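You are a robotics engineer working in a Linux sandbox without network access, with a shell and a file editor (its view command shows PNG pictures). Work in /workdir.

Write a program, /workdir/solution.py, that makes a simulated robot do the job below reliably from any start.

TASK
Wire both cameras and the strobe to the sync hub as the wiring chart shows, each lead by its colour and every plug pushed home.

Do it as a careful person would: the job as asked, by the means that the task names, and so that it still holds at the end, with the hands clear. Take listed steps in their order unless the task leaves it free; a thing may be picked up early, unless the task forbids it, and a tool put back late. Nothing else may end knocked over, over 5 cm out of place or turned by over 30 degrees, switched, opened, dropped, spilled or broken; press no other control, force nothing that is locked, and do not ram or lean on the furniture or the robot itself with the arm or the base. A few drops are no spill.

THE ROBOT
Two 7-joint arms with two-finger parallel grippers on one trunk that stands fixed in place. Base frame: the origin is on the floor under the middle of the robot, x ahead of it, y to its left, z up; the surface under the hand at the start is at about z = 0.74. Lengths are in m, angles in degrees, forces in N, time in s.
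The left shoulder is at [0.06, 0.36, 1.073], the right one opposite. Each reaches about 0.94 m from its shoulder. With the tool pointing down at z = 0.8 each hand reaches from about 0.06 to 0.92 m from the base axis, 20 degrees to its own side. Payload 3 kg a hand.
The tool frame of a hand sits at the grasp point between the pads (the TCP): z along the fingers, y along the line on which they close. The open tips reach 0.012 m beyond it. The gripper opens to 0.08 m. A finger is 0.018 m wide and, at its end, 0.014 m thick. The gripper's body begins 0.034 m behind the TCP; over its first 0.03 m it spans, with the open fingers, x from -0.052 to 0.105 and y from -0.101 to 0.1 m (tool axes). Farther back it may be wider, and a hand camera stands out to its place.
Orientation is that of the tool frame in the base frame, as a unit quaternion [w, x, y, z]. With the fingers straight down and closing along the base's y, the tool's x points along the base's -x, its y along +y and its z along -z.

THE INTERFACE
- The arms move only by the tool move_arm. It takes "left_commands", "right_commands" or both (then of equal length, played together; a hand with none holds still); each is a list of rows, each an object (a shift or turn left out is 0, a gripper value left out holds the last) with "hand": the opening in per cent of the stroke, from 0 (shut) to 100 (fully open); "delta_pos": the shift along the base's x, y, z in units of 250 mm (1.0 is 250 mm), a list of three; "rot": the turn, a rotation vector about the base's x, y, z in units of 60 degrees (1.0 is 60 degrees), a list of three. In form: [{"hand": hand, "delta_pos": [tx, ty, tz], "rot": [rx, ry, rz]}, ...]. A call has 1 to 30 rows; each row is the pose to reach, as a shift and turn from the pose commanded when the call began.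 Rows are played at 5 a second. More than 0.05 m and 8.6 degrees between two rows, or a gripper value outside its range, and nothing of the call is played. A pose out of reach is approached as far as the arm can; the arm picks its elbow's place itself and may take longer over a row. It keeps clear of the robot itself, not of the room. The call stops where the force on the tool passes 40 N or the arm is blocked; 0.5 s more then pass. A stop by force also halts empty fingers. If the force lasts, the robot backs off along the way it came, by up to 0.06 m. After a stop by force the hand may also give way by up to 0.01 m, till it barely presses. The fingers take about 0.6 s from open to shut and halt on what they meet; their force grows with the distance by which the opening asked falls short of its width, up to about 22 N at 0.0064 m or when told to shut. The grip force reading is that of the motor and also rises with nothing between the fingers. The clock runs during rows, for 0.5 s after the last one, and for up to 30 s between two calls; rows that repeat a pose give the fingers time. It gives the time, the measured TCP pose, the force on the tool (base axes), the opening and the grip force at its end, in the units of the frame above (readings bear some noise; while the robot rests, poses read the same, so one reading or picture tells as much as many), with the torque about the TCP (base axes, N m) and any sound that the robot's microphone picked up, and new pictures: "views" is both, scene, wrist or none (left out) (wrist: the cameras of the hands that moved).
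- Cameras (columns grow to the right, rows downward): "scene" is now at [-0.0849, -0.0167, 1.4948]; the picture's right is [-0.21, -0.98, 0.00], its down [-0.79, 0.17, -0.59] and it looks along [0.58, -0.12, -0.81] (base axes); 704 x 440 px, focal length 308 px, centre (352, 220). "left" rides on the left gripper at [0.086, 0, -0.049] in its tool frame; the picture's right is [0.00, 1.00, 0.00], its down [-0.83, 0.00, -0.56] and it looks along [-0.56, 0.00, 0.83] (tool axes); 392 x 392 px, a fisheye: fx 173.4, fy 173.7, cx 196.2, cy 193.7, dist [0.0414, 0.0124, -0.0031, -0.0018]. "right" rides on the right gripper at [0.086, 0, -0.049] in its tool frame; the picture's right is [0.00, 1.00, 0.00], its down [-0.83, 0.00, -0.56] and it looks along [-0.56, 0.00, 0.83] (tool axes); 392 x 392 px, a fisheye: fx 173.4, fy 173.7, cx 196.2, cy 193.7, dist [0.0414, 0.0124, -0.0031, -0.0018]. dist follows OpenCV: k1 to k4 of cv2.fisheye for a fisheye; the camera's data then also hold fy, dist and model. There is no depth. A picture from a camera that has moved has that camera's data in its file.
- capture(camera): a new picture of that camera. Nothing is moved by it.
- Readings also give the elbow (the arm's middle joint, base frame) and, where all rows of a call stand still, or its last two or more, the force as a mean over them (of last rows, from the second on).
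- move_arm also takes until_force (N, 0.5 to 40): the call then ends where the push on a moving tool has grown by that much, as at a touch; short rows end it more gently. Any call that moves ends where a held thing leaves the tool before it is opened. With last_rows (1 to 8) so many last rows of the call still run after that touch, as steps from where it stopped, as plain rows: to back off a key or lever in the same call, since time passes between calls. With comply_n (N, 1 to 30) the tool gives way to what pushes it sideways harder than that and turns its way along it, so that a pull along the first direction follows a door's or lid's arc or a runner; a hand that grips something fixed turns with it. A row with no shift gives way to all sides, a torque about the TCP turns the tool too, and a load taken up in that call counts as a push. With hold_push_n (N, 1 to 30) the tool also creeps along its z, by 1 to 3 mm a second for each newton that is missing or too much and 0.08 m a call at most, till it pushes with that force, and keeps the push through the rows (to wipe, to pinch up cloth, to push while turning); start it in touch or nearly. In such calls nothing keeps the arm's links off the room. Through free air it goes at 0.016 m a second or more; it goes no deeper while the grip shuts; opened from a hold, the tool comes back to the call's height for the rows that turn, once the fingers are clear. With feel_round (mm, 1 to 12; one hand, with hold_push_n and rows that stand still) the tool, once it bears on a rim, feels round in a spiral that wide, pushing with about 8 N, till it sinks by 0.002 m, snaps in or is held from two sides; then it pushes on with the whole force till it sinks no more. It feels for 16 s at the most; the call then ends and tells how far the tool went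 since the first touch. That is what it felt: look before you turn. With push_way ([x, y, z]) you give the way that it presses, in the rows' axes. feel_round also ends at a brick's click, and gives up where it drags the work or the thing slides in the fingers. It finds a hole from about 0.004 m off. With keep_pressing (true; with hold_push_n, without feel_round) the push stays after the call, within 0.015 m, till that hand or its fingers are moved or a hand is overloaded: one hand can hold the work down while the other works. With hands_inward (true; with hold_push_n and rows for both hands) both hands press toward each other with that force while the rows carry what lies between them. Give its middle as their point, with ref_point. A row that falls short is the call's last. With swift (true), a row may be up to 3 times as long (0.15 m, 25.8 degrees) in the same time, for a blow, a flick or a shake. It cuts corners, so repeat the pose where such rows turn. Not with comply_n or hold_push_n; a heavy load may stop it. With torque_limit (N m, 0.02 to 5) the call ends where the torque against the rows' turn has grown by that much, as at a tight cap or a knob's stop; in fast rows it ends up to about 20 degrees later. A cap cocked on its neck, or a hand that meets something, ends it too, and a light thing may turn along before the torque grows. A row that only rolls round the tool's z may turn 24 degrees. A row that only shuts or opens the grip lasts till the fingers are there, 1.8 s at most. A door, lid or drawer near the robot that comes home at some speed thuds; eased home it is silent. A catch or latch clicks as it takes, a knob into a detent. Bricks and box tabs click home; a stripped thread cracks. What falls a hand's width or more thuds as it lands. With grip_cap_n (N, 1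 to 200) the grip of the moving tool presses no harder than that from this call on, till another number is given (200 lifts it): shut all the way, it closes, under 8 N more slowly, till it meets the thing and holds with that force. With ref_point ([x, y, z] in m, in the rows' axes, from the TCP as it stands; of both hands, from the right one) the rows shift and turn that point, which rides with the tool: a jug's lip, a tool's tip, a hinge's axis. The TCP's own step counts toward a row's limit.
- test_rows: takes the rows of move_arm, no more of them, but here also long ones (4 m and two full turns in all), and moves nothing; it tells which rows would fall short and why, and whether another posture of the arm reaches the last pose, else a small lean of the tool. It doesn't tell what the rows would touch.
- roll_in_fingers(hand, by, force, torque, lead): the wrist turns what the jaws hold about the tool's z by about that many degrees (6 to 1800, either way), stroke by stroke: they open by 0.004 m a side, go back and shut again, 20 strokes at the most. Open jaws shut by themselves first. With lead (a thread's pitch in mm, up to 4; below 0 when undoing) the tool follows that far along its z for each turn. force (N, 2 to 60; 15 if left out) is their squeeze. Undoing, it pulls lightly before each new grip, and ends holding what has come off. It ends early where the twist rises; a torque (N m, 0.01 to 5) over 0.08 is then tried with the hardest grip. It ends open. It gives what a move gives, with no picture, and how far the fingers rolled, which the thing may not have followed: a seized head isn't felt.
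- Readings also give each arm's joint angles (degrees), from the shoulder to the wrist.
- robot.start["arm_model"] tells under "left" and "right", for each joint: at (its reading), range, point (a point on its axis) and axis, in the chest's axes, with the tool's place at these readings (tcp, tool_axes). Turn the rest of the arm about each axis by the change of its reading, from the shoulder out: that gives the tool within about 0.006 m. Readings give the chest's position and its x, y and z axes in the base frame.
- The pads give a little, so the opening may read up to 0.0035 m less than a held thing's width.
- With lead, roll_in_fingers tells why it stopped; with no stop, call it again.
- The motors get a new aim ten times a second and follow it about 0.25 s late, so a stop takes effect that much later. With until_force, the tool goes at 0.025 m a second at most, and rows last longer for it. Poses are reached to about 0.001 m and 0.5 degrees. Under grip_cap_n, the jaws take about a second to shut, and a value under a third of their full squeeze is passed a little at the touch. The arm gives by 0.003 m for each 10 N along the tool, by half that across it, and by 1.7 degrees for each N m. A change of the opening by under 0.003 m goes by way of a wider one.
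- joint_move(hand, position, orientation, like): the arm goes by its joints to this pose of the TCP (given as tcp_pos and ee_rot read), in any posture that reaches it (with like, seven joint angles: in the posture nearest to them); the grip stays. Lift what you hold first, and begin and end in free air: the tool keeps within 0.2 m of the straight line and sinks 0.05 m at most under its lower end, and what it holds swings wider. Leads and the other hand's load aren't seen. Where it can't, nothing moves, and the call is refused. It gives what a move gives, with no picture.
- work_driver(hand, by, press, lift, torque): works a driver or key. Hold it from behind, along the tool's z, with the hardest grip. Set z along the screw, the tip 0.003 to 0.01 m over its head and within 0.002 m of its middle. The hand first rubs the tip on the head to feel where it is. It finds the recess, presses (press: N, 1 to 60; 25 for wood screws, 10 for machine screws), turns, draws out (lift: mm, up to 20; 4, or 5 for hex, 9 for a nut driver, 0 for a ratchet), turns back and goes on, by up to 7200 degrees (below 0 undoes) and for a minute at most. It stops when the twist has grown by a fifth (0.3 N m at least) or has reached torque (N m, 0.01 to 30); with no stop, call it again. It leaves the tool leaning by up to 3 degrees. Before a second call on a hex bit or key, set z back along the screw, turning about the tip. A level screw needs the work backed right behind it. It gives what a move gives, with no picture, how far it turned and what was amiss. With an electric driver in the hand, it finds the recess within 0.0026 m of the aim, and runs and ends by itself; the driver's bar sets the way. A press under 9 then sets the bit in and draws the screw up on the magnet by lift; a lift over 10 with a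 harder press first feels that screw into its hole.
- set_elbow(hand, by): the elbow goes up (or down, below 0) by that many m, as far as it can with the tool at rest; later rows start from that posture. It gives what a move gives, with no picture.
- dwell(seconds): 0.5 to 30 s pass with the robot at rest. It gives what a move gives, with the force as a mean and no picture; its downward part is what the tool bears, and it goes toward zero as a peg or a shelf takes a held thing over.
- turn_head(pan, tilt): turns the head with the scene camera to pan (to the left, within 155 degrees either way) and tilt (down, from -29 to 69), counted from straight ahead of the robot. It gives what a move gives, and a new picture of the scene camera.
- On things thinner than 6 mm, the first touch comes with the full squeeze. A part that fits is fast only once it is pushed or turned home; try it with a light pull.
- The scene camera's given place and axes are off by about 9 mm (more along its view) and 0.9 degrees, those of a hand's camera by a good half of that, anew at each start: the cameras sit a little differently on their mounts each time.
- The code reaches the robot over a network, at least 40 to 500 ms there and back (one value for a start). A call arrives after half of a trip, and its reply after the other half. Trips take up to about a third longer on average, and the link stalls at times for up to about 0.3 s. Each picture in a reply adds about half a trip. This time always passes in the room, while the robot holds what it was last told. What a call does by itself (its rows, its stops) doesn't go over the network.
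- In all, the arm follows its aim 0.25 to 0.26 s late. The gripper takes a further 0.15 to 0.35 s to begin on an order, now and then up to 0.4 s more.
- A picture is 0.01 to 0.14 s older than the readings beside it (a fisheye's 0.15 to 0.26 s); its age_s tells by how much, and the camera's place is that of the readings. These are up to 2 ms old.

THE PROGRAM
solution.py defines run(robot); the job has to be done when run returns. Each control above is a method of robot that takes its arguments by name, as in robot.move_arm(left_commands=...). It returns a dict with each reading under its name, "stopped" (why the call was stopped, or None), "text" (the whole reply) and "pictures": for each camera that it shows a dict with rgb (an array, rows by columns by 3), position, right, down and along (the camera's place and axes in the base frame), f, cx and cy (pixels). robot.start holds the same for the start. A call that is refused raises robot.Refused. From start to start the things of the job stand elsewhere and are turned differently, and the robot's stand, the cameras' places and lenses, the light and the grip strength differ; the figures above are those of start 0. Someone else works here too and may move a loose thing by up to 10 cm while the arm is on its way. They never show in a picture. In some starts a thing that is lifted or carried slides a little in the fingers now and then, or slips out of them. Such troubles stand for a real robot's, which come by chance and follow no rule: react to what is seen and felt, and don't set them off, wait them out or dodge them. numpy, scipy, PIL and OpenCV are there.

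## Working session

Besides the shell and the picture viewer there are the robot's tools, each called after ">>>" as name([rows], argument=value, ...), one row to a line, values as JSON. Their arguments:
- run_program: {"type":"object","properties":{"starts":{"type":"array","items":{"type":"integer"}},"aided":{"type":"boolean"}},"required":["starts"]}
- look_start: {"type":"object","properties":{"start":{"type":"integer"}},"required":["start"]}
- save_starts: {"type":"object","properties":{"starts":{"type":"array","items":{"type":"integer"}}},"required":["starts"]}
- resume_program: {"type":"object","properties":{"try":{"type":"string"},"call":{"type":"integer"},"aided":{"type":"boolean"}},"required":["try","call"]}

Start 0 reads:
clock: 0.0
left_tcp_pos: [0.4088, 0.0372, 1.0853]
left_ee_rot: [0.0, 0.0, 1.0, 0.0]
left_force: [-0.2, 0.4, 0.2]
left_torque: [-0.02, 0.0, -0.01]
left_opening: 0.0798
left_finger_force: 0.1
left_joint angles: [35.3, -13.1, 7.1, 130.9, 1.8, 62.1, 41.4]
left_elbow: [0.0602, 0.348, 1.3988]
right_tcp_pos: [0.5729, -0.355, 1.0518]
right_ee_rot: [0.0, 0.0, 1.0, 0.0]
right_force: [0.2, -0.5, -0.3]
right_torque: [0.0, -0.04, 0.02]
right_opening: 0.08
right_finger_force: 0.0
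right_joint angles: [0.4, -4.7, 0.1, 127.1, 0.0, 57.6, 0.5]
right_elbow: [0.1166, -0.3591, 1.3927]
chest position: [-0.0, 0.0, 1.0729]
chest axes: [[1.0, 0.0004, 0.0], [-0.0004, 1.0, 0.0], [0.0, 0.0, 1.0]]
head pan, tilt: [-11.9, 53.8]
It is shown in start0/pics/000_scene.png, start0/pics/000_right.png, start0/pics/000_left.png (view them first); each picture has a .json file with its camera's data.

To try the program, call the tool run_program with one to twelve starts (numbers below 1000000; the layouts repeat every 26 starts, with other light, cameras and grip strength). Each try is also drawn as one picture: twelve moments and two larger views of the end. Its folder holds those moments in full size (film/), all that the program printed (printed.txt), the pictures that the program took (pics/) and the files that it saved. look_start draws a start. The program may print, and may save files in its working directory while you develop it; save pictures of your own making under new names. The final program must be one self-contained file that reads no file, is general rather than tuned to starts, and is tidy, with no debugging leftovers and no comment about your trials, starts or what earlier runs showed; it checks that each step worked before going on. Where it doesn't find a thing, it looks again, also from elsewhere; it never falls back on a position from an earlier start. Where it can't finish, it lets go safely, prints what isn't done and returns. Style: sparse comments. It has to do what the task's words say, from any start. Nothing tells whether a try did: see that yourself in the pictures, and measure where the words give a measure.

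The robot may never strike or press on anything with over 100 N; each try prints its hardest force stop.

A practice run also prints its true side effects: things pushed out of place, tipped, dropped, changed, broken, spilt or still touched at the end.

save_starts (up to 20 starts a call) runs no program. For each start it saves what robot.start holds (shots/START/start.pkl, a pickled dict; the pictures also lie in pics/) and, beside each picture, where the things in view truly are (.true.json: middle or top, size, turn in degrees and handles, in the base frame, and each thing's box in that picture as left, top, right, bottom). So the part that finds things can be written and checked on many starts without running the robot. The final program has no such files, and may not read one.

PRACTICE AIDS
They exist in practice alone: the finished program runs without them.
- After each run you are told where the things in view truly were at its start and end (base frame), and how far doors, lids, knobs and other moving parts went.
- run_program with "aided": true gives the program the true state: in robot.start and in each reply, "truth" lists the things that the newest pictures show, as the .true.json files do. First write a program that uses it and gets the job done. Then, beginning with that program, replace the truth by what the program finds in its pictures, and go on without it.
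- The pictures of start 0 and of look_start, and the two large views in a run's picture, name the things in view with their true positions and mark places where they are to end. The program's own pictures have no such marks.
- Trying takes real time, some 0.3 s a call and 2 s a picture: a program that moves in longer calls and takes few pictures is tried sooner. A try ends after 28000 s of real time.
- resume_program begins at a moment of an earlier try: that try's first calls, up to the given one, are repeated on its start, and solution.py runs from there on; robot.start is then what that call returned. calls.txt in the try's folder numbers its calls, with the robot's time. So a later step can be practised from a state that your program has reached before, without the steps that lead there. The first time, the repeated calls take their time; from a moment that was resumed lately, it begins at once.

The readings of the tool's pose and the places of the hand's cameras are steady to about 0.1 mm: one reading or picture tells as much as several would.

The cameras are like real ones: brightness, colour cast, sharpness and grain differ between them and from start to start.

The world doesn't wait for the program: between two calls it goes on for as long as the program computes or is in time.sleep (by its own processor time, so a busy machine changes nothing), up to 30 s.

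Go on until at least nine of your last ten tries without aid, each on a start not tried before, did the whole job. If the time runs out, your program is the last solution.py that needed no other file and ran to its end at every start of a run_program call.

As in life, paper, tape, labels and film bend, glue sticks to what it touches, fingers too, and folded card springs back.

```bash
cd /workdir; ls -laR . | head -50; cat start0/pics/*.json; nproc; free -g
```

```text
.:
total 16
drwxr-xr-x  4 agent agent 4096 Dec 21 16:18 .
drwxr-xr-x 22 root  root  4096 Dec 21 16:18 ..
drwxr-xr-x  2 agent agent 4096 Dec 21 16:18 pics
drwxr-xr-x  3 agent agent 4096 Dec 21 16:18 start0

./pics:
total 8
drwxr-xr-x 2 agent agent 4096 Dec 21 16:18 .
drwxr-xr-x 4 agent agent 4096 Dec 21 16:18 ..

./start0:
total 12
drwxr-xr-x 3 agent agent 4096 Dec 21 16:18 .
drwxr-xr-x 4 agent agent 4096 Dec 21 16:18 ..
drwxr-xr-x 2 agent agent 4096 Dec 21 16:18 pics

./start0/pics:
total 864
drwxr-xr-x 2 agent agent   4096 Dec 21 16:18 .
drwxr-xr-x 3 agent agent   4096 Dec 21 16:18 ..
-rw-r--r-- 1 agent agent    268 Jan  1  1970 000_left.json
-rw-r--r-- 1 agent agent 213277 Jan  1  1970 000_left.png
-rw-r--r-- 1 agent agent    273 Jan  1  1970 000_right.json
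-rw-r--r-- 1 agent agent 205257 Jan  1  1970 000_right.png
-rw-r--r-- 1 agent agent    201 Jan  1  1970 000_scene.json
-rw-r--r-- 1 agent agent 437527 Jan  1  1970 000_scene.png
{"position": [0.3222, 0.0362, 1.1343], "right": [0.0, 1.0, -0.0005], "down": [0.8278, 0.0002, 0.561], "along": [0.561, -0.0004, -0.8278], "f": 173.4, "cx": 196.2, "cy": 193.7, "fy": 173.7, "dist": [0.0414, 0.0124, -0.0031, -0.0018], "model": "fisheye", "age_s": 0.219}{"position": [0.4867, -0.3549, 1.101], "right": [0.0001, 1.0, -0.0003], "down": [0.8276, 0.0002, 0.5613], "along": [0.5613, -0.0003, -0.8276], "f": 173.4, "cx": 196.2, "cy": 193.7, "fy": 173.7, "dist": [0.0414, 0.0124, -0.0031, -0.0018], "model": "fisheye", "age_s": 0.205}{"position": [-0.0849, -0.0167, 1.4948], "right": [-0.2063, -0.9785, 0.0], "down": [-0.7898, 0.1665, -0.5903], "along": [0.5776, -0.1218, -0.8072], "f": 308.4, "cx": 352.0, "cy": 220.0, "age_s": 0.043}2
               total        used        free      shared  buff/cache   available
Mem:               3           0           3           0           0           3
Swap:              0           0           0
```

View /workdir/start0/pics/000_scene.png

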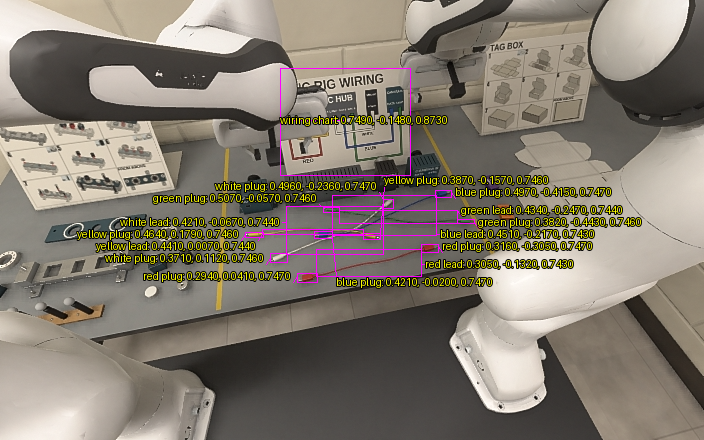

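View /workdir/start0/pics/000_right.png

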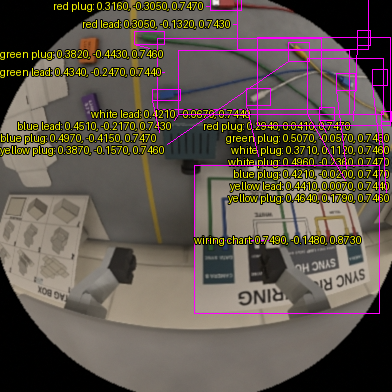

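View /workdir/start0/pics/000_left.png

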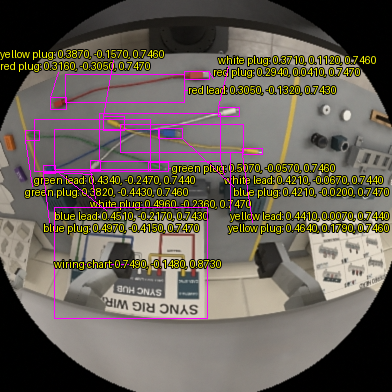

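>>> save_starts(starts=[0,1,2,3,4,5,6,7,8,9,10,11,12])

```text
shots/0: start.pkl, pics/000_scene.true.json, pics/000_right.true.json, pics/000_left.true.json
shots/1: start.pkl, pics/000_scene.true.json, pics/000_right.true.json, pics/000_left.true.json
shots/2: start.pkl, pics/000_scene.true.json, pics/000_right.true.json, pics/000_left.true.json
shots/3: start.pkl, pics/000_scene.true.json, pics/000_right.true.json, pics/000_left.true.json
shots/4: start.pkl, pics/000_scene.true.json, pics/000_right.true.json, pics/000_left.true.json
shots/5: start.pkl, pics/000_scene.true.json, pics/000_right.true.json, pics/000_left.true.json
shots/6: start.pkl, pics/000_scene.true.json, pics/000_right.true.json, pics/000_left.true.json
shots/7: start.pkl, pics/000_scene.true.json, pics/000_right.true.json, pics/000_left.true.json
shots/8: start.pkl, pics/000_scene.true.json, pics/000_right.true.json, pics/000_left.true.json
shots/9: start.pkl, pics/000_scene.true.json, pics/000_right.true.json, pics/000_left.true.json
shots/10: start.pkl, pics/000_scene.true.json, pics/000_right.true.json, pics/000_left.true.json
shots/11: start.pkl, pics/000_scene.true.json, pics/000_right.true.json, pics/000_left.true.json
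shots/12: start.pkl, pics/000_scene.true.json, pics/000_right.true.json, pics/000_left.true.json
```

>>> look_start(start=1)

```text
clock: 0.0
left_tcp_pos: [0.668, 0.1536, 1.0329]
left_ee_rot: [0.0, 0.0, 1.0, 0.0]
left_force: [0.4, 0.9, 0.1]
left_torque: [0.0, 0.0, -0.01]
left_opening: 0.0801
left_finger_force: 0.0
left_joint angles: [12.9, 18.2, 6.6, 100.0, -2.3, 62.0, 20.2]
left_elbow: [0.2288, 0.3113, 1.3469]
right_tcp_pos: [0.4834, -0.1935, 1.0957]
right_ee_rot: [0.0, 0.0, 1.0, 0.0]
right_force: [-0.2, -0.1, 0.5]
right_torque: [-0.04, -0.01, -0.02]
right_opening: 0.0801
right_finger_force: 0.1
right_joint angles: [11.8, -17.3, 9.0, 133.4, 3.0, 63.7, 19.1]
right_elbow: [0.0418, -0.3521, 1.3962]
chest position: [0.0, 0.0001, 1.073]
chest axes: [[1.0, 0.0, 0.0], [0.0, 1.0, 0.0], [0.0, 0.0, 1.0]]
head pan, tilt: [-0.6, 47.2]
pictures: runs/002_start1/pics/000_scene.png, runs/002_start1/pics/000_right.png, runs/002_start1/pics/000_left.png
```

```bash
cd /workdir; ls shots/0 shots/0/pics; cat shots/0/pics/000_scene.true.json; echo; python3 -c "
import pickle
d=pickle.load(open('shots/0/start.pkl','rb'))
for k,v in d.items():
    if k=='pictures':
        for c,p in v.items(): print(c,{a:(b if a!='rgb' else b.shape) for a,b in p.items()})
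    else: print(k,v)
"; python3 -c "import cv2,scipy,numpy,PIL,sys;print(cv2.__version__,scipy.__version__,numpy.__version__,sys.version)"; pip list 2>/dev/null
```

```text
shots/0:
pics
start.pkl

shots/0/pics:
000_left.json
000_left.png
000_left.true.json
000_right.json
000_right.png
000_right.true.json
000_scene.json
000_scene.png
000_scene.true.json
{"time_s": 0.0, "things": [{"name": "red lead", "centre": [0.305, -0.132, 0.743], "corners": [[0.295, 0.018, 0.747], [0.314, -0.282, 0.747], [0.314, -0.282, 0.747], [0.295, 0.018, 0.747]], "top_z": 0.747, "box": [316, 249, 421, 276]}, {"name": "red plug", "centre": [0.294, 0.041, 0.747], "size": [0.016, 0.014, 0.051], "yaw": 4.0, "tilt": 90, "foot_top_z": [0.74, 0.754], "box": [297, 273, 317, 282]}, {"name": "red plug", "centre": [0.316, -0.305, 0.747], "size": [0.016, 0.014, 0.051], "yaw": -176.0, "tilt": 90, "foot_top_z": [0.74, 0.754], "box": [421, 244, 438, 252]}, {"name": "green lead", "centre": [0.434, -0.247, 0.744], "corners": [[0.388, -0.42, 0.746], [0.388, -0.42, 0.746], [0.498, -0.08, 0.746], [0.498, -0.08, 0.746]], "top_z": 0.746, "box": [339, 210, 457, 223]}, {"name": "green plug", "centre": [0.507, -0.057, 0.746], "size": [0.012, 0.012, 0.052], "yaw": -22.0, "tilt": 90, "foot_top_z": [0.739, 0.753], "box": [323, 207, 339, 212]}, {"name": "green plug", "centre": [0.382, -0.443, 0.746], "size": [0.012, 0.012, 0.052], "yaw": 165.0, "tilt": 90, "foot_top_z": [0.739, 0.753], "box": [457, 219, 474, 223]}, {"name": "white lead", "centre": [0.421, -0.067, 0.744], "corners": [[0.377, 0.091, 0.746], [0.484, -0.217, 0.748], [0.484, -0.217, 0.748], [0.377, 0.091, 0.746]], "top_z": 0.748, "box": [286, 206, 383, 254]}, {"name": "white plug", "centre": [0.371, 0.112, 0.746], "size": [0.013, 0.013, 0.048], "yaw": 16.0, "tilt":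 90, "foot_top_z": [0.739, 0.754], "box": [270, 253, 287, 262]}, {"name": "white plug", "centre": [0.496, -0.236, 0.747], "size": [0.013, 0.013, 0.048], "yaw": -147.0, "tilt": 87, "foot_top_z": [0.738, 0.756], "box": [383, 199, 393, 208]}, {"name": "blue lead", "centre": [0.451, -0.217, 0.743], "corners": [[0.418, -0.043, 0.748], [0.494, -0.392, 0.747], [0.494, -0.392, 0.747], [0.418, -0.043, 0.748]], "top_z": 0.748, "box": [332, 195, 436, 235]}, {"name": "blue plug", "centre": [0.421, -0.02, 0.747], "size": [0.016, 0.014, 0.051], "yaw": -9.0, "tilt": 88, "foot_top_z": [0.74, 0.755], "box": [314, 231, 332, 238]}, {"name": "blue plug", "centre": [0.497, -0.415, 0.747], "size": [0.016, 0.014, 0.051], "yaw": -174.0, "tilt": 90, "foot_top_z": [0.74, 0.754], "box": [435, 190, 451, 197]}, {"name": "yellow lead", "centre": [0.441, 0.007, 0.744], "corners": [[0.399, -0.135, 0.747], [0.399, -0.135, 0.747], [0.461, 0.155, 0.746], [0.461, 0.155, 0.746]], "top_z": 0.748, "box": [262, 229, 363, 234]}, {"name": "yellow plug", "centre": [0.464, 0.179, 0.746], "size": [0.012, 0.012, 0.052], "yaw": -6.0, "tilt": 90, "foot_top_z": [0.738, 0.754], "box": [245, 232, 263, 237]}, {"name": "yellow plug", "centre": [0.387, -0.157, 0.746], "size": [0.012, 0.012, 0.052], "yaw": 151.0, "tilt": 88, "foot_top_z": [0.737, 0.756], "box": [363, 233, 380, 239]}, {"name": "wiring chart", "centre": [0.749, -0.148, 0.873], "size": [0.42, 0.193, 0.265], "yaw": -90.0, "tilt": 0, "foot_top_z": [0.74, 1.005], "box": [280, 68, 410, 175]}]}
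stopped None
text clock: 0.0
left_tcp_pos: [0.4088, 0.0372, 1.0853]
left_ee_rot: [0.0, 0.0, 1.0, 0.0]
left_force: [-0.2, 0.4, 0.2]
left_torque: [-0.02, 0.0, -0.01]
left_opening: 0.0798
left_finger_force: 0.1
left_joint angles: [35.3, -13.1, 7.1, 130.9, 1.8, 62.1, 41.4]
left_elbow: [0.0602, 0.348, 1.3988]
right_tcp_pos: [0.5729, -0.355, 1.0518]
right_ee_rot: [0.0, 0.0, 1.0, 0.0]
right_force: [0.2, -0.5, -0.3]
right_torque: [0.0, -0.04, 0.02]
right_opening: 0.08
right_finger_force: 0.0
right_joint angles: [0.4, -4.7, 0.1, 127.1, 0.0, 57.6, 0.5]
right_elbow: [0.1166, -0.3591, 1.3927]
chest position: [-0.0, 0.0, 1.0729]
chest axes: [[1.0, 0.0004, 0.0], [-0.0004, 1.0, 0.0], [0.0, 0.0, 1.0]]
head pan, tilt: [-11.9, 53.8]
clock 0.0
left_tcp_pos [0.4088, 0.0372, 1.0853]
left_ee_rot [0.0, 0.0, 1.0, 0.0]
left_force [-0.2, 0.4, 0.2]
left_torque [-0.02, 0.0, -0.01]
left_opening 0.0798
left_finger_force 0.1
left_joint angles [35.3, -13.1, 7.1, 130.9, 1.8, 62.1, 41.4]
left_elbow [0.0602, 0.348, 1.3988]
right_tcp_pos [0.5729, -0.355, 1.0518]
right_ee_rot [0.0, 0.0, 1.0, 0.0]
right_force [0.2, -0.5, -0.3]
right_torque [0.0, -0.04, 0.02]
right_opening 0.08
right_finger_force 0.0
right_joint angles [0.4, -4.7, 0.1, 127.1, 0.0, 57.6, 0.5]
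right_elbow [0.1166, -0.3591, 1.3927]
chest position [-0.0, 0.0, 1.0729]
chest axes [[1.0, 0.0004, 0.0], [-0.0004, 1.0, 0.0], [0.0, 0.0, 1.0]]
head pan, tilt [-11.9, 53.8]
scene {'position': array([-0.0849, -0.0167,  1.4948]), 'right': array([-0.2063, -0.9785,  0.    ]), 'down': array([-0.7898,  0.1665, -0.5903]), 'along': array([ 0.5776, -0.1218, -0.8072]), 'f': 308.4, 'cx': 352.0, 'cy': 220.0, 'age_s': 0.043, 'rgb': (440, 704, 3)}
right {'position': array([ 0.4867, -0.3549,  1.101 ]), 'right': array([ 1.e-04,  1.e+00, -3.e-04]), 'down': array([8.276e-01, 2.000e-04, 5.613e-01]), 'along': array([ 5.613e-01, -3.000e-04, -8.276e-01]), 'f': 173.4, 'cx': 196.2, 'cy': 193.7, 'fy': 173.7, 'dist': array([ 0.0414,  0.0124, -0.0031, -0.0018]), 'model': 'fisheye', 'age_s': 0.205, 'rgb': (392, 392, 3)}
left {'position': array([0.3222, 0.0362, 1.1343]), 'right': array([ 0.e+00,  1.e+00, -5.e-04]), 'down': array([8.278e-01, 2.000e-04, 5.610e-01]), 'along': array([ 5.610e-01, -4.000e-04, -8.278e-01]), 'f': 173.4, 'cx': 196.2, 'cy': 193.7, 'fy': 173.7, 'dist': array([ 0.0414,  0.0124, -0.0031, -0.0018]), 'model': 'fisheye', 'age_s': 0.219, 'rgb': (392, 392, 3)}
arm_model {'left': {'at': [35.33, -13.05, 7.08, 130.9, 1.8, 62.07, 41.4], 'range': [[-164.0, 164.0], [-99.0, 99.0], [-164.0, 164.0], [6.0, 174.0], [-164.0, 164.0], [-33.0, 179.0], [-209.0, 119.0]], 'point': [[0.06, 0.36, 0.0], [0.06, 0.36, 0.0], [0.0018, 0.4013, 0.3078], [0.061, 0.3469, 0.3263], [0.3428, 0.0951, 0.2193], [0.3428, 0.0951, 0.2193], [0.4088, 0.0369, 0.1123]], 'axis': [[0.0, 0.0, -1.0], [0.5783, 0.8159, 0.0], [0.1842, -0.1306, -0.9742], [0.6718, 0.7402, 0.0278], [-0.6629, 0.584, 0.4684], [0.6611, 0.7503, 0.0001], [0.0, -0.0001, 1.0]], 'slides': [False, False, False, False, False, False, False], 'tcp': [0.4088, 0.0369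, 0.0123], 'tool_axes': [[-1.0, -0.0004, 0.0], [-0.0004, 1.0, 0.0001], [0.0, 0.0001, -1.0]]}, 'right': {'at': [0.38, -4.74, 0.15, 127.1, 0.01, 57.64, 0.5], 'range': [[-164.0, 164.0], [-99.0, 99.0], [-164.0, 164.0], [6.0, 174.0], [-164.0, 164.0], [-33.0, 179.0], [-209.0, 119.0]], 'point': [[0.06, -0.36, 0.0], [0.06, -0.36, 0.0], [0.0339, -0.3602, 0.3149], [0.1161, -0.3594, 0.3217], [0.4846, -0.3561, 0.1859], [0.4846, -0.3561, 0.1859], [0.5726, -0.3553, 0.0789]], 'axis': [[0.0, 0.0, 1.0], [-0.0066, 1.0, 0.0], [-0.0826, -0.0005, 0.9966], [-0.0092, 1.0, -0.0002], [0.8447, 0.0076, -0.5352], [-0.0091, 1.0, 0.0], [0.0, 0.0, -1.0]], 'slides': [False, False, False, False, False, False, False], 'tcp': [0.5726, -0.3553, -0.0211], 'tool_axes': [[-1.0, -0.0004, 0.0], [-0.0004, 1.0, 0.0], [0.0, 0.0, -1.0]]}}
4.12.0 1.16.1 2.3.5 3.13.15 (main, Aug  5 2026, 12:25:43) [GCC 15.3.0]
```

View /workdir/runs/002_start1/pics/000_scene.png

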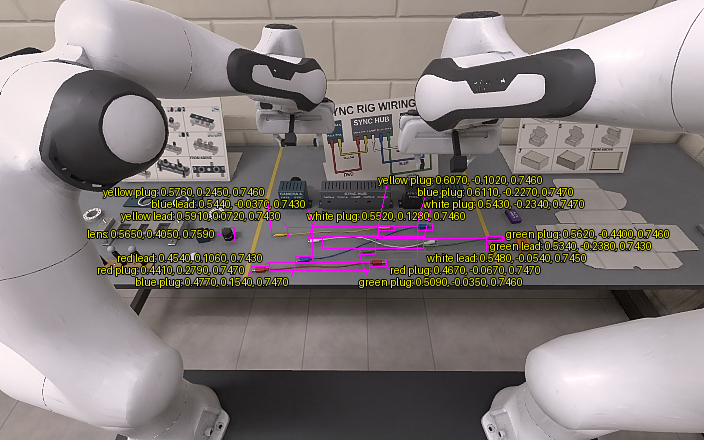

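```bash
cd /workdir; mkdir -p v; cat > crop.py <<'E'
import sys,cv2
# crop.py in out x0 y0 x1 y1 scale [rot]
a=sys.argv
im=cv2.imread(a[1]); x0,y0,x1,y1=map(int,a[3:7]); s=float(a[7])
im=im[y0:y1,x0:x1]
if len(a)>8: im=im[::-1,::-1]
cv2.imwrite(a[2],cv2.resize(im,None,fx=s,fy=s,interpolation=cv2.INTER_CUBIC))
E
python3 crop.py shots/1/pics/000_scene.png v/a.png 220 80 540 300 4
python3 crop.py shots/0/pics/000_scene.png v/b.png 220 60 500 300 4
python3 - <<'E'
import cv2,numpy as np
ims=[cv2.imread(f'shots/{i}/pics/000_scene.png') for i in range(2,8)]
cv2.imwrite('v/c.png',np.vstack([np.hstack(ims[i:i+2]) for i in (0,2,4)]))
E
```

```text
(no output)
```

View /workdir/v/a.png

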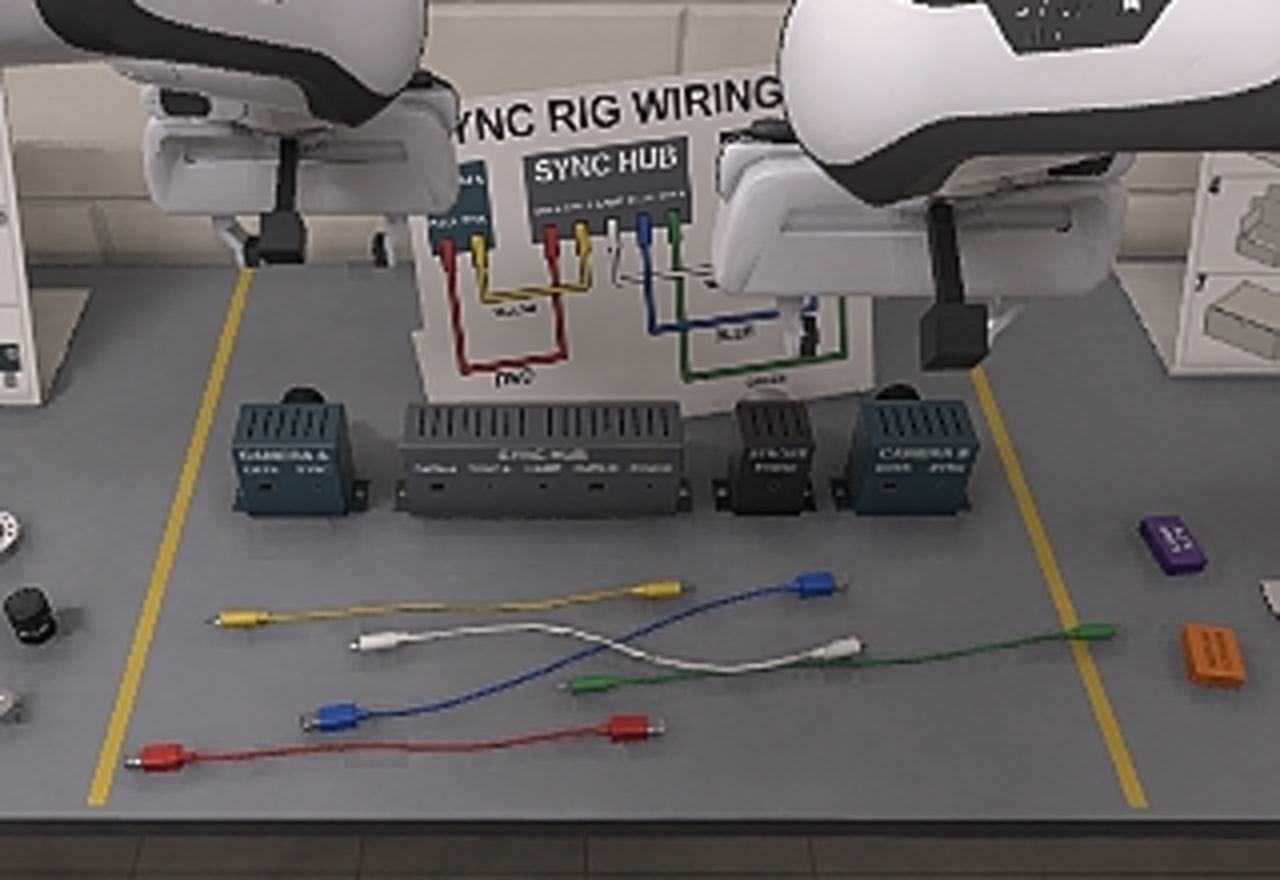

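View /workdir/v/b.png

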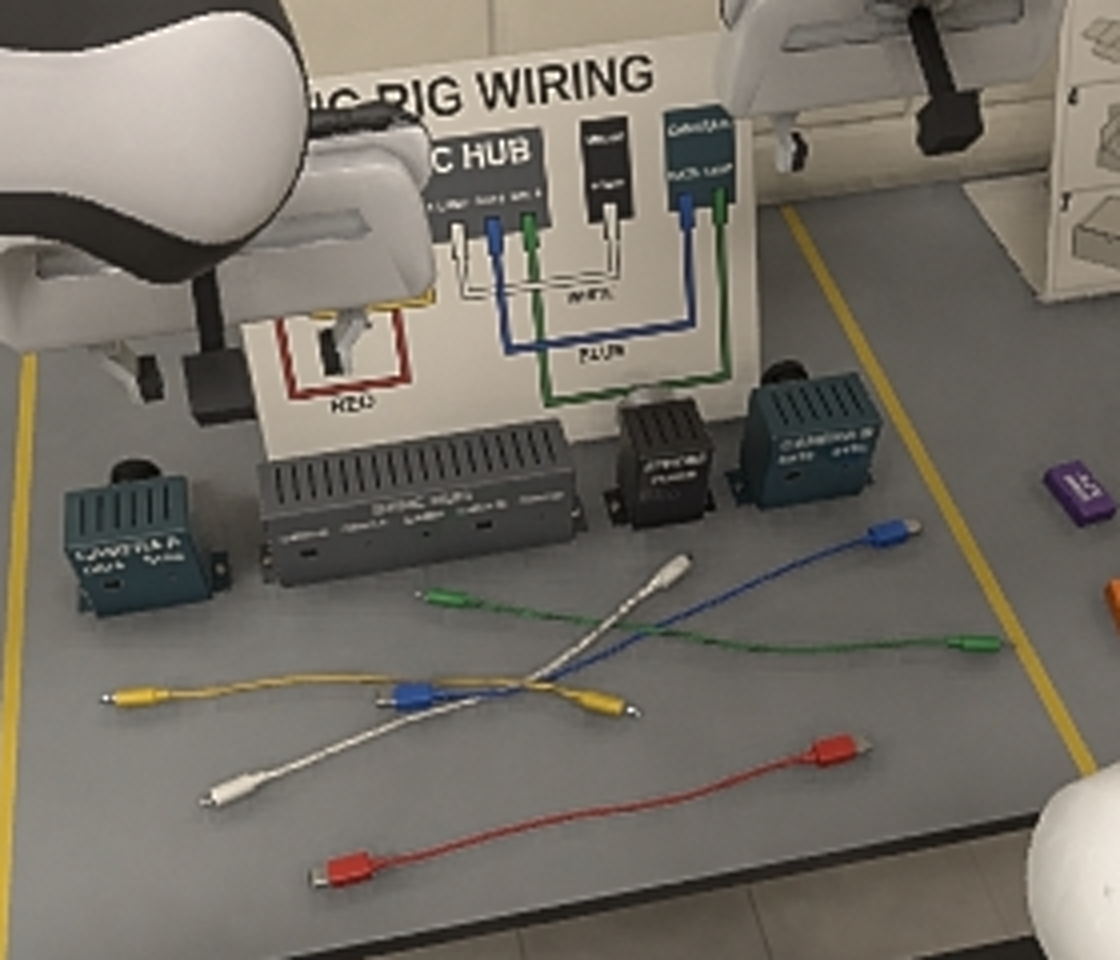

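View /workdir/v/c.png

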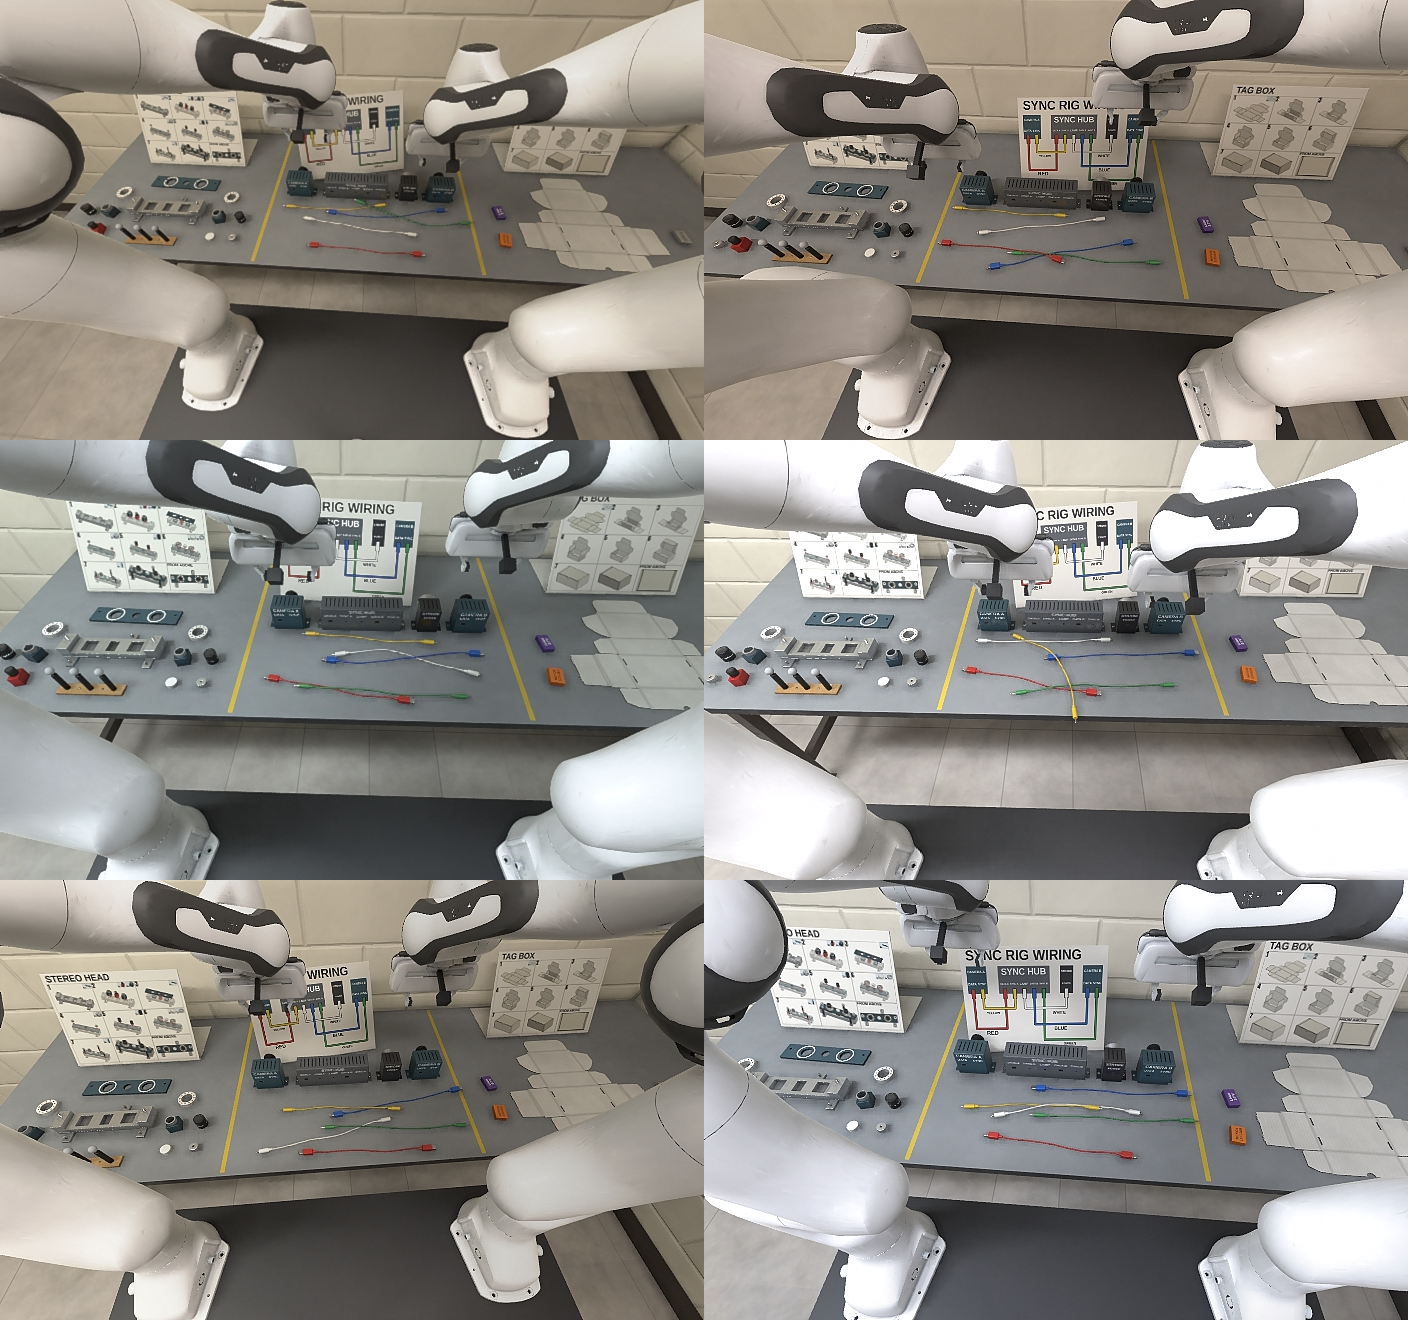

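>>> save_starts(starts=[13,14,15,16,17,18,19,20,21,22,23,24,25,26,27,31])

```text
shots/13: start.pkl, pics/000_scene.true.json, pics/000_right.true.json, pics/000_left.true.json
shots/14: start.pkl, pics/000_scene.true.json, pics/000_right.true.json, pics/000_left.true.json
shots/15: start.pkl, pics/000_scene.true.json, pics/000_right.true.json, pics/000_left.true.json
shots/16: start.pkl, pics/000_scene.true.json, pics/000_right.true.json, pics/000_left.true.json
shots/17: start.pkl, pics/000_scene.true.json, pics/000_right.true.json, pics/000_left.true.json
shots/18: start.pkl, pics/000_scene.true.json, pics/000_right.true.json, pics/000_left.true.json
shots/19: start.pkl, pics/000_scene.true.json, pics/000_right.true.json, pics/000_left.true.json
shots/20: start.pkl, pics/000_scene.true.json, pics/000_right.true.json, pics/000_left.true.json
shots/21: start.pkl, pics/000_scene.true.json, pics/000_right.true.json, pics/000_left.true.json
shots/22: start.pkl, pics/000_scene.true.json, pics/000_right.true.json, pics/000_left.true.json
shots/23: start.pkl, pics/000_scene.true.json, pics/000_right.true.json, pics/000_left.true.json
shots/24: start.pkl, pics/000_scene.true.json, pics/000_right.true.json, pics/000_left.true.json
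shots/25: start.pkl, pics/000_scene.true.json, pics/000_right.true.json, pics/000_left.true.json
shots/26: start.pkl, pics/000_scene.true.json, pics/000_right.true.json, pics/000_left.true.json
shots/27: start.pkl, pics/000_scene.true.json, pics/000_right.true.json, pics/000_left.true.json
shots/31: start.pkl, pics/000_scene.true.json, pics/000_right.true.json, pics/000_left.true.json
```

```bash
cd /workdir; cat > cam.py <<'E'
import numpy as np,cv2,json,pickle
def load(png):
    d=json.load(open(png[:-4]+'.json'))
    d={k:(np.array(v) if isinstance(v,list) else v) for k,v in d.items()}
    d['rgb']=cv2.imread(png)[:,:,::-1].copy()
    return d
def project(p,P):
    P=np.asarray(P,float); d=P-p['position']
    x,y,z=d@p['right'],d@p['down'],d@p['along']
    if 'dist' in p:
        r=np.hypot(x,y)+1e-12; th=np.arctan2(r,z); k=p['dist']; t2=th*th
        s=th*(1+t2*(k[0]+t2*(k[1]+t2*(k[2]+t2*k[3]))))/r
        return np.stack([p['cx']+p['f']*x*s,p['cy']+p['fy']*y*s],-1)
    return np.stack([p['cx']+p['f']*x/z,p['cy']+p['f']*y/z],-1)
def warp(p,o,u,v,w,h):
    J,I=np.meshgrid(np.arange(w),np.arange(h))
    P=np.asarray(o)+J[...,None]*np.asarray(u)+I[...,None]*np.asarray(v)
    uv=project(p,P).astype(np.float32)
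    return cv2.remap(p['rgb'],uv[...,0],uv[...,1],cv2.INTER_CUBIC)
def save(f,rgb): cv2.imwrite(f,rgb[:,:,::-1])
E
python3 - <<'E'
from cam import *
import os
ims=[]
for i in range(26):
    p=load(f'shots/{i}/pics/000_scene.png')
    t=json.load(open(f'shots/{i}/pics/000_scene.true.json'))['things']
    c=[x for x in t if x['name']=='wiring chart']
    st=pickle.load(open(f'shots/{i}/start.pkl','rb'))
    print(i,c and (c[0]['centre'],c[0]['yaw'],c[0]['foot_top_z']),st['left_tcp_pos'],st['right_tcp_pos'],st['chest position'],p['f'],p['position'], sorted(set(x['name'] for x in t if 'plug' not in x['name'] and 'lead' not in x['name'])))
    im=warp(p,[1.0,0.5,0.74],[0,-.002,0],[-.002,0,0],500,400)
    cv2.putText(im,str(i),(5,25),0,1,(255,0,0),2)
    ims.append(im)
ims+= [ims[0]*0]*1
for k in range(3):
    save(f'v/top{k}.png',np.vstack([np.hstack(ims[k*9+i:k*9+i+3]) for i in (0,3,6)]))
E
```

```text
0 ([0.749, -0.148, 0.873], -90.0, [0.74, 1.005]) [0.4088, 0.0372, 1.0853] [0.5729, -0.355, 1.0518] [-0.0, 0.0, 1.0729] 308.4 [-0.0849 -0.0167  1.4948] ['wiring chart']
1 [] [0.668, 0.1536, 1.0329] [0.4834, -0.1935, 1.0957] [0.0, 0.0001, 1.073] 315.6 [-7.5900e-02 -9.0000e-04  1.5045e+00] ['lens']
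2 [] [0.5022, 0.1687, 1.0859] [0.4935, -0.1891, 1.0262] [-0.0, 0.0001, 1.073] 266.7 [-0.0738  0.0067  1.485 ] ['motion logger']
3 [] [0.4145, 0.303, 1.038] [0.5182, -0.1346, 1.1082] [-0.0, -0.0, 1.0729] 290.9 [-0.0818  0.0071  1.4967] ['lens']
4 [] [0.5085, 0.1561, 1.0418] [0.5832, -0.2781, 1.0207] [-0.0002, 0.0, 1.073] 350.7 [-0.0784  0.003   1.501 ] ['logger battery']
5 [] [0.5019, 0.1229, 1.0576] [0.4687, -0.2207, 1.0596] [0.0002, 0.0, 1.0729] 346.5 [-7.8100e-02  1.5000e-03  1.5013e+00] ['lens']
6 ([0.774, 0.054, 0.873], -82.0, [0.74, 1.005]) [0.5437, 0.148, 1.0563] [0.5403, -0.2534, 1.062] [-0.0001, -0.0002, 1.0728] 284.3 [-0.0833 -0.0069  1.495 ] ['wiring chart']
7 ([0.745, 0.143, 0.873], -85.0, [0.74, 1.005]) [0.5976, 0.2925, 1.0799] [0.4834, -0.1846, 1.0961] [0.0, -0.0001, 1.073] 334.0 [-0.083   0.0055  1.4952] ['wiring chart']
8 ([0.799, 0.152, 0.873], -91.0, [0.74, 1.005]) [0.5918, 0.337, 1.0549] [0.5201, -0.1176, 1.033] [0.0001, -0.0001, 1.073] 362.5 [-0.0814 -0.0027  1.4971] ['wiring chart']
9 ([0.817, -0.019, 0.873], -84.0, [0.74, 1.005]) [0.5497, 0.3343, 1.0826] [0.6325, -0.1367, 1.0842] [-0.0, 0.0, 1.0731] 315.1 [-0.0838 -0.0069  1.4943] ['wiring chart']
10 [] [0.4894, 0.2951, 1.042] [0.5105, -0.1838, 1.1012] [0.0001, 0.0, 1.073] 297.4 [-8.0800e-02 -1.4000e-03  1.4977e+00] ['lens']
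11 [] [0.5304, 0.2071, 1.0339] [0.59, -0.282, 1.0935] [-0.0001, -0.0, 1.0729] 286.9 [-0.0783 -0.0047  1.5012] ['lens']
12 [] [0.6065, 0.1245, 1.0737] [0.5379, -0.4385, 1.0554] [-0.0, 0.0, 1.0731] 279.3 [-0.0838 -0.0062  1.4944] ['logger battery']
13 [] [0.5076, 0.1694, 1.0653] [0.5776, -0.3292, 1.0648] [-0.0001, -0.0001, 1.0729] 296.4 [-0.0771 -0.0095  1.5035] ['motion logger']
14 [] [0.5795, 0.2451, 1.0774] [0.5286, -0.2272, 1.0129] [0.0, -0.0001, 1.073] 328.7 [-0.08   -0.0017  1.4987] ['logger battery']
15 [] [0.4877, 0.2783, 1.0829] [0.6604, -0.2145, 1.0317] [-0.0, -0.0, 1.0729] 322.9 [-0.0773  0.015   1.5042] ['logger battery']
16 ([0.801, 0.041, 0.873], -104.0, [0.74, 1.005]) [0.5859, 0.1342, 1.1066] [0.5403, -0.3343, 1.0933] [-0.0001, -0.0001, 1.073] 281.8 [-8.1400e-02  6.0000e-04  1.4969e+00] ['wiring chart']
17 [] [0.5594, 0.2477, 1.0964] [0.6375, -0.2748, 1.0591] [0.0, -0.0, 1.073] 360.9 [-8.0800e-02 -8.0000e-04  1.4977e+00] ['logger battery']
18 [] [0.453, 0.3078, 1.0683] [0.6551, -0.1381, 1.0885] [-0.0002, -0.0003, 1.0732] 319.4 [-0.0854  0.0184  1.4947] ['lens']
19 [] [0.5058, 0.2202, 1.116] [0.5669, -0.1853, 1.0739] [-0.0001, -0.0002, 1.0729] 353.6 [-0.0771  0.0046  1.5028] ['logger battery']
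20 [] [0.5935, 0.2555, 1.0733] [0.6631, -0.2144, 1.0568] [0.0001, 0.0, 1.0732] 300.7 [-0.0775  0.008   1.5026] ['lens']
21 [] [0.4602, 0.2937, 1.069] [0.6068, -0.1142, 1.105] [0.0002, -0.0, 1.0731] 273.7 [-0.0795  0.015   1.5012] ['lens']
22 [] [0.4709, 0.2539, 1.0192] [0.4943, -0.1662, 1.0996] [0.0001, 0.0003, 1.0729] 275.6 [-0.0811  0.0086  1.4979] ['lens']
23 [] [0.5256, 0.2246, 1.0767] [0.5458, -0.1644, 1.0613] [0.0001, 0.0, 1.0731] 312.0 [-0.0795  0.0073  1.4998] ['lens']
24 ([0.812, 0.082, 0.873], -90.0, [0.74, 1.005]) [0.5385, 0.112, 1.0253] [0.4512, -0.2731, 1.0229] [0.0, -0.0001, 1.0729] 265.9 [-0.0856 -0.0136  1.4933] ['wiring chart']
25 ([0.848, -0.013, 0.873], -97.0, [0.74, 1.005]) [0.5755, 0.1411, 1.0279] [0.6025, -0.3041, 1.1097] [0.0, -0.0002, 1.073] 306.2 [-7.7300e-02 -6.0000e-04  1.4942e+00] ['wiring chart']
```

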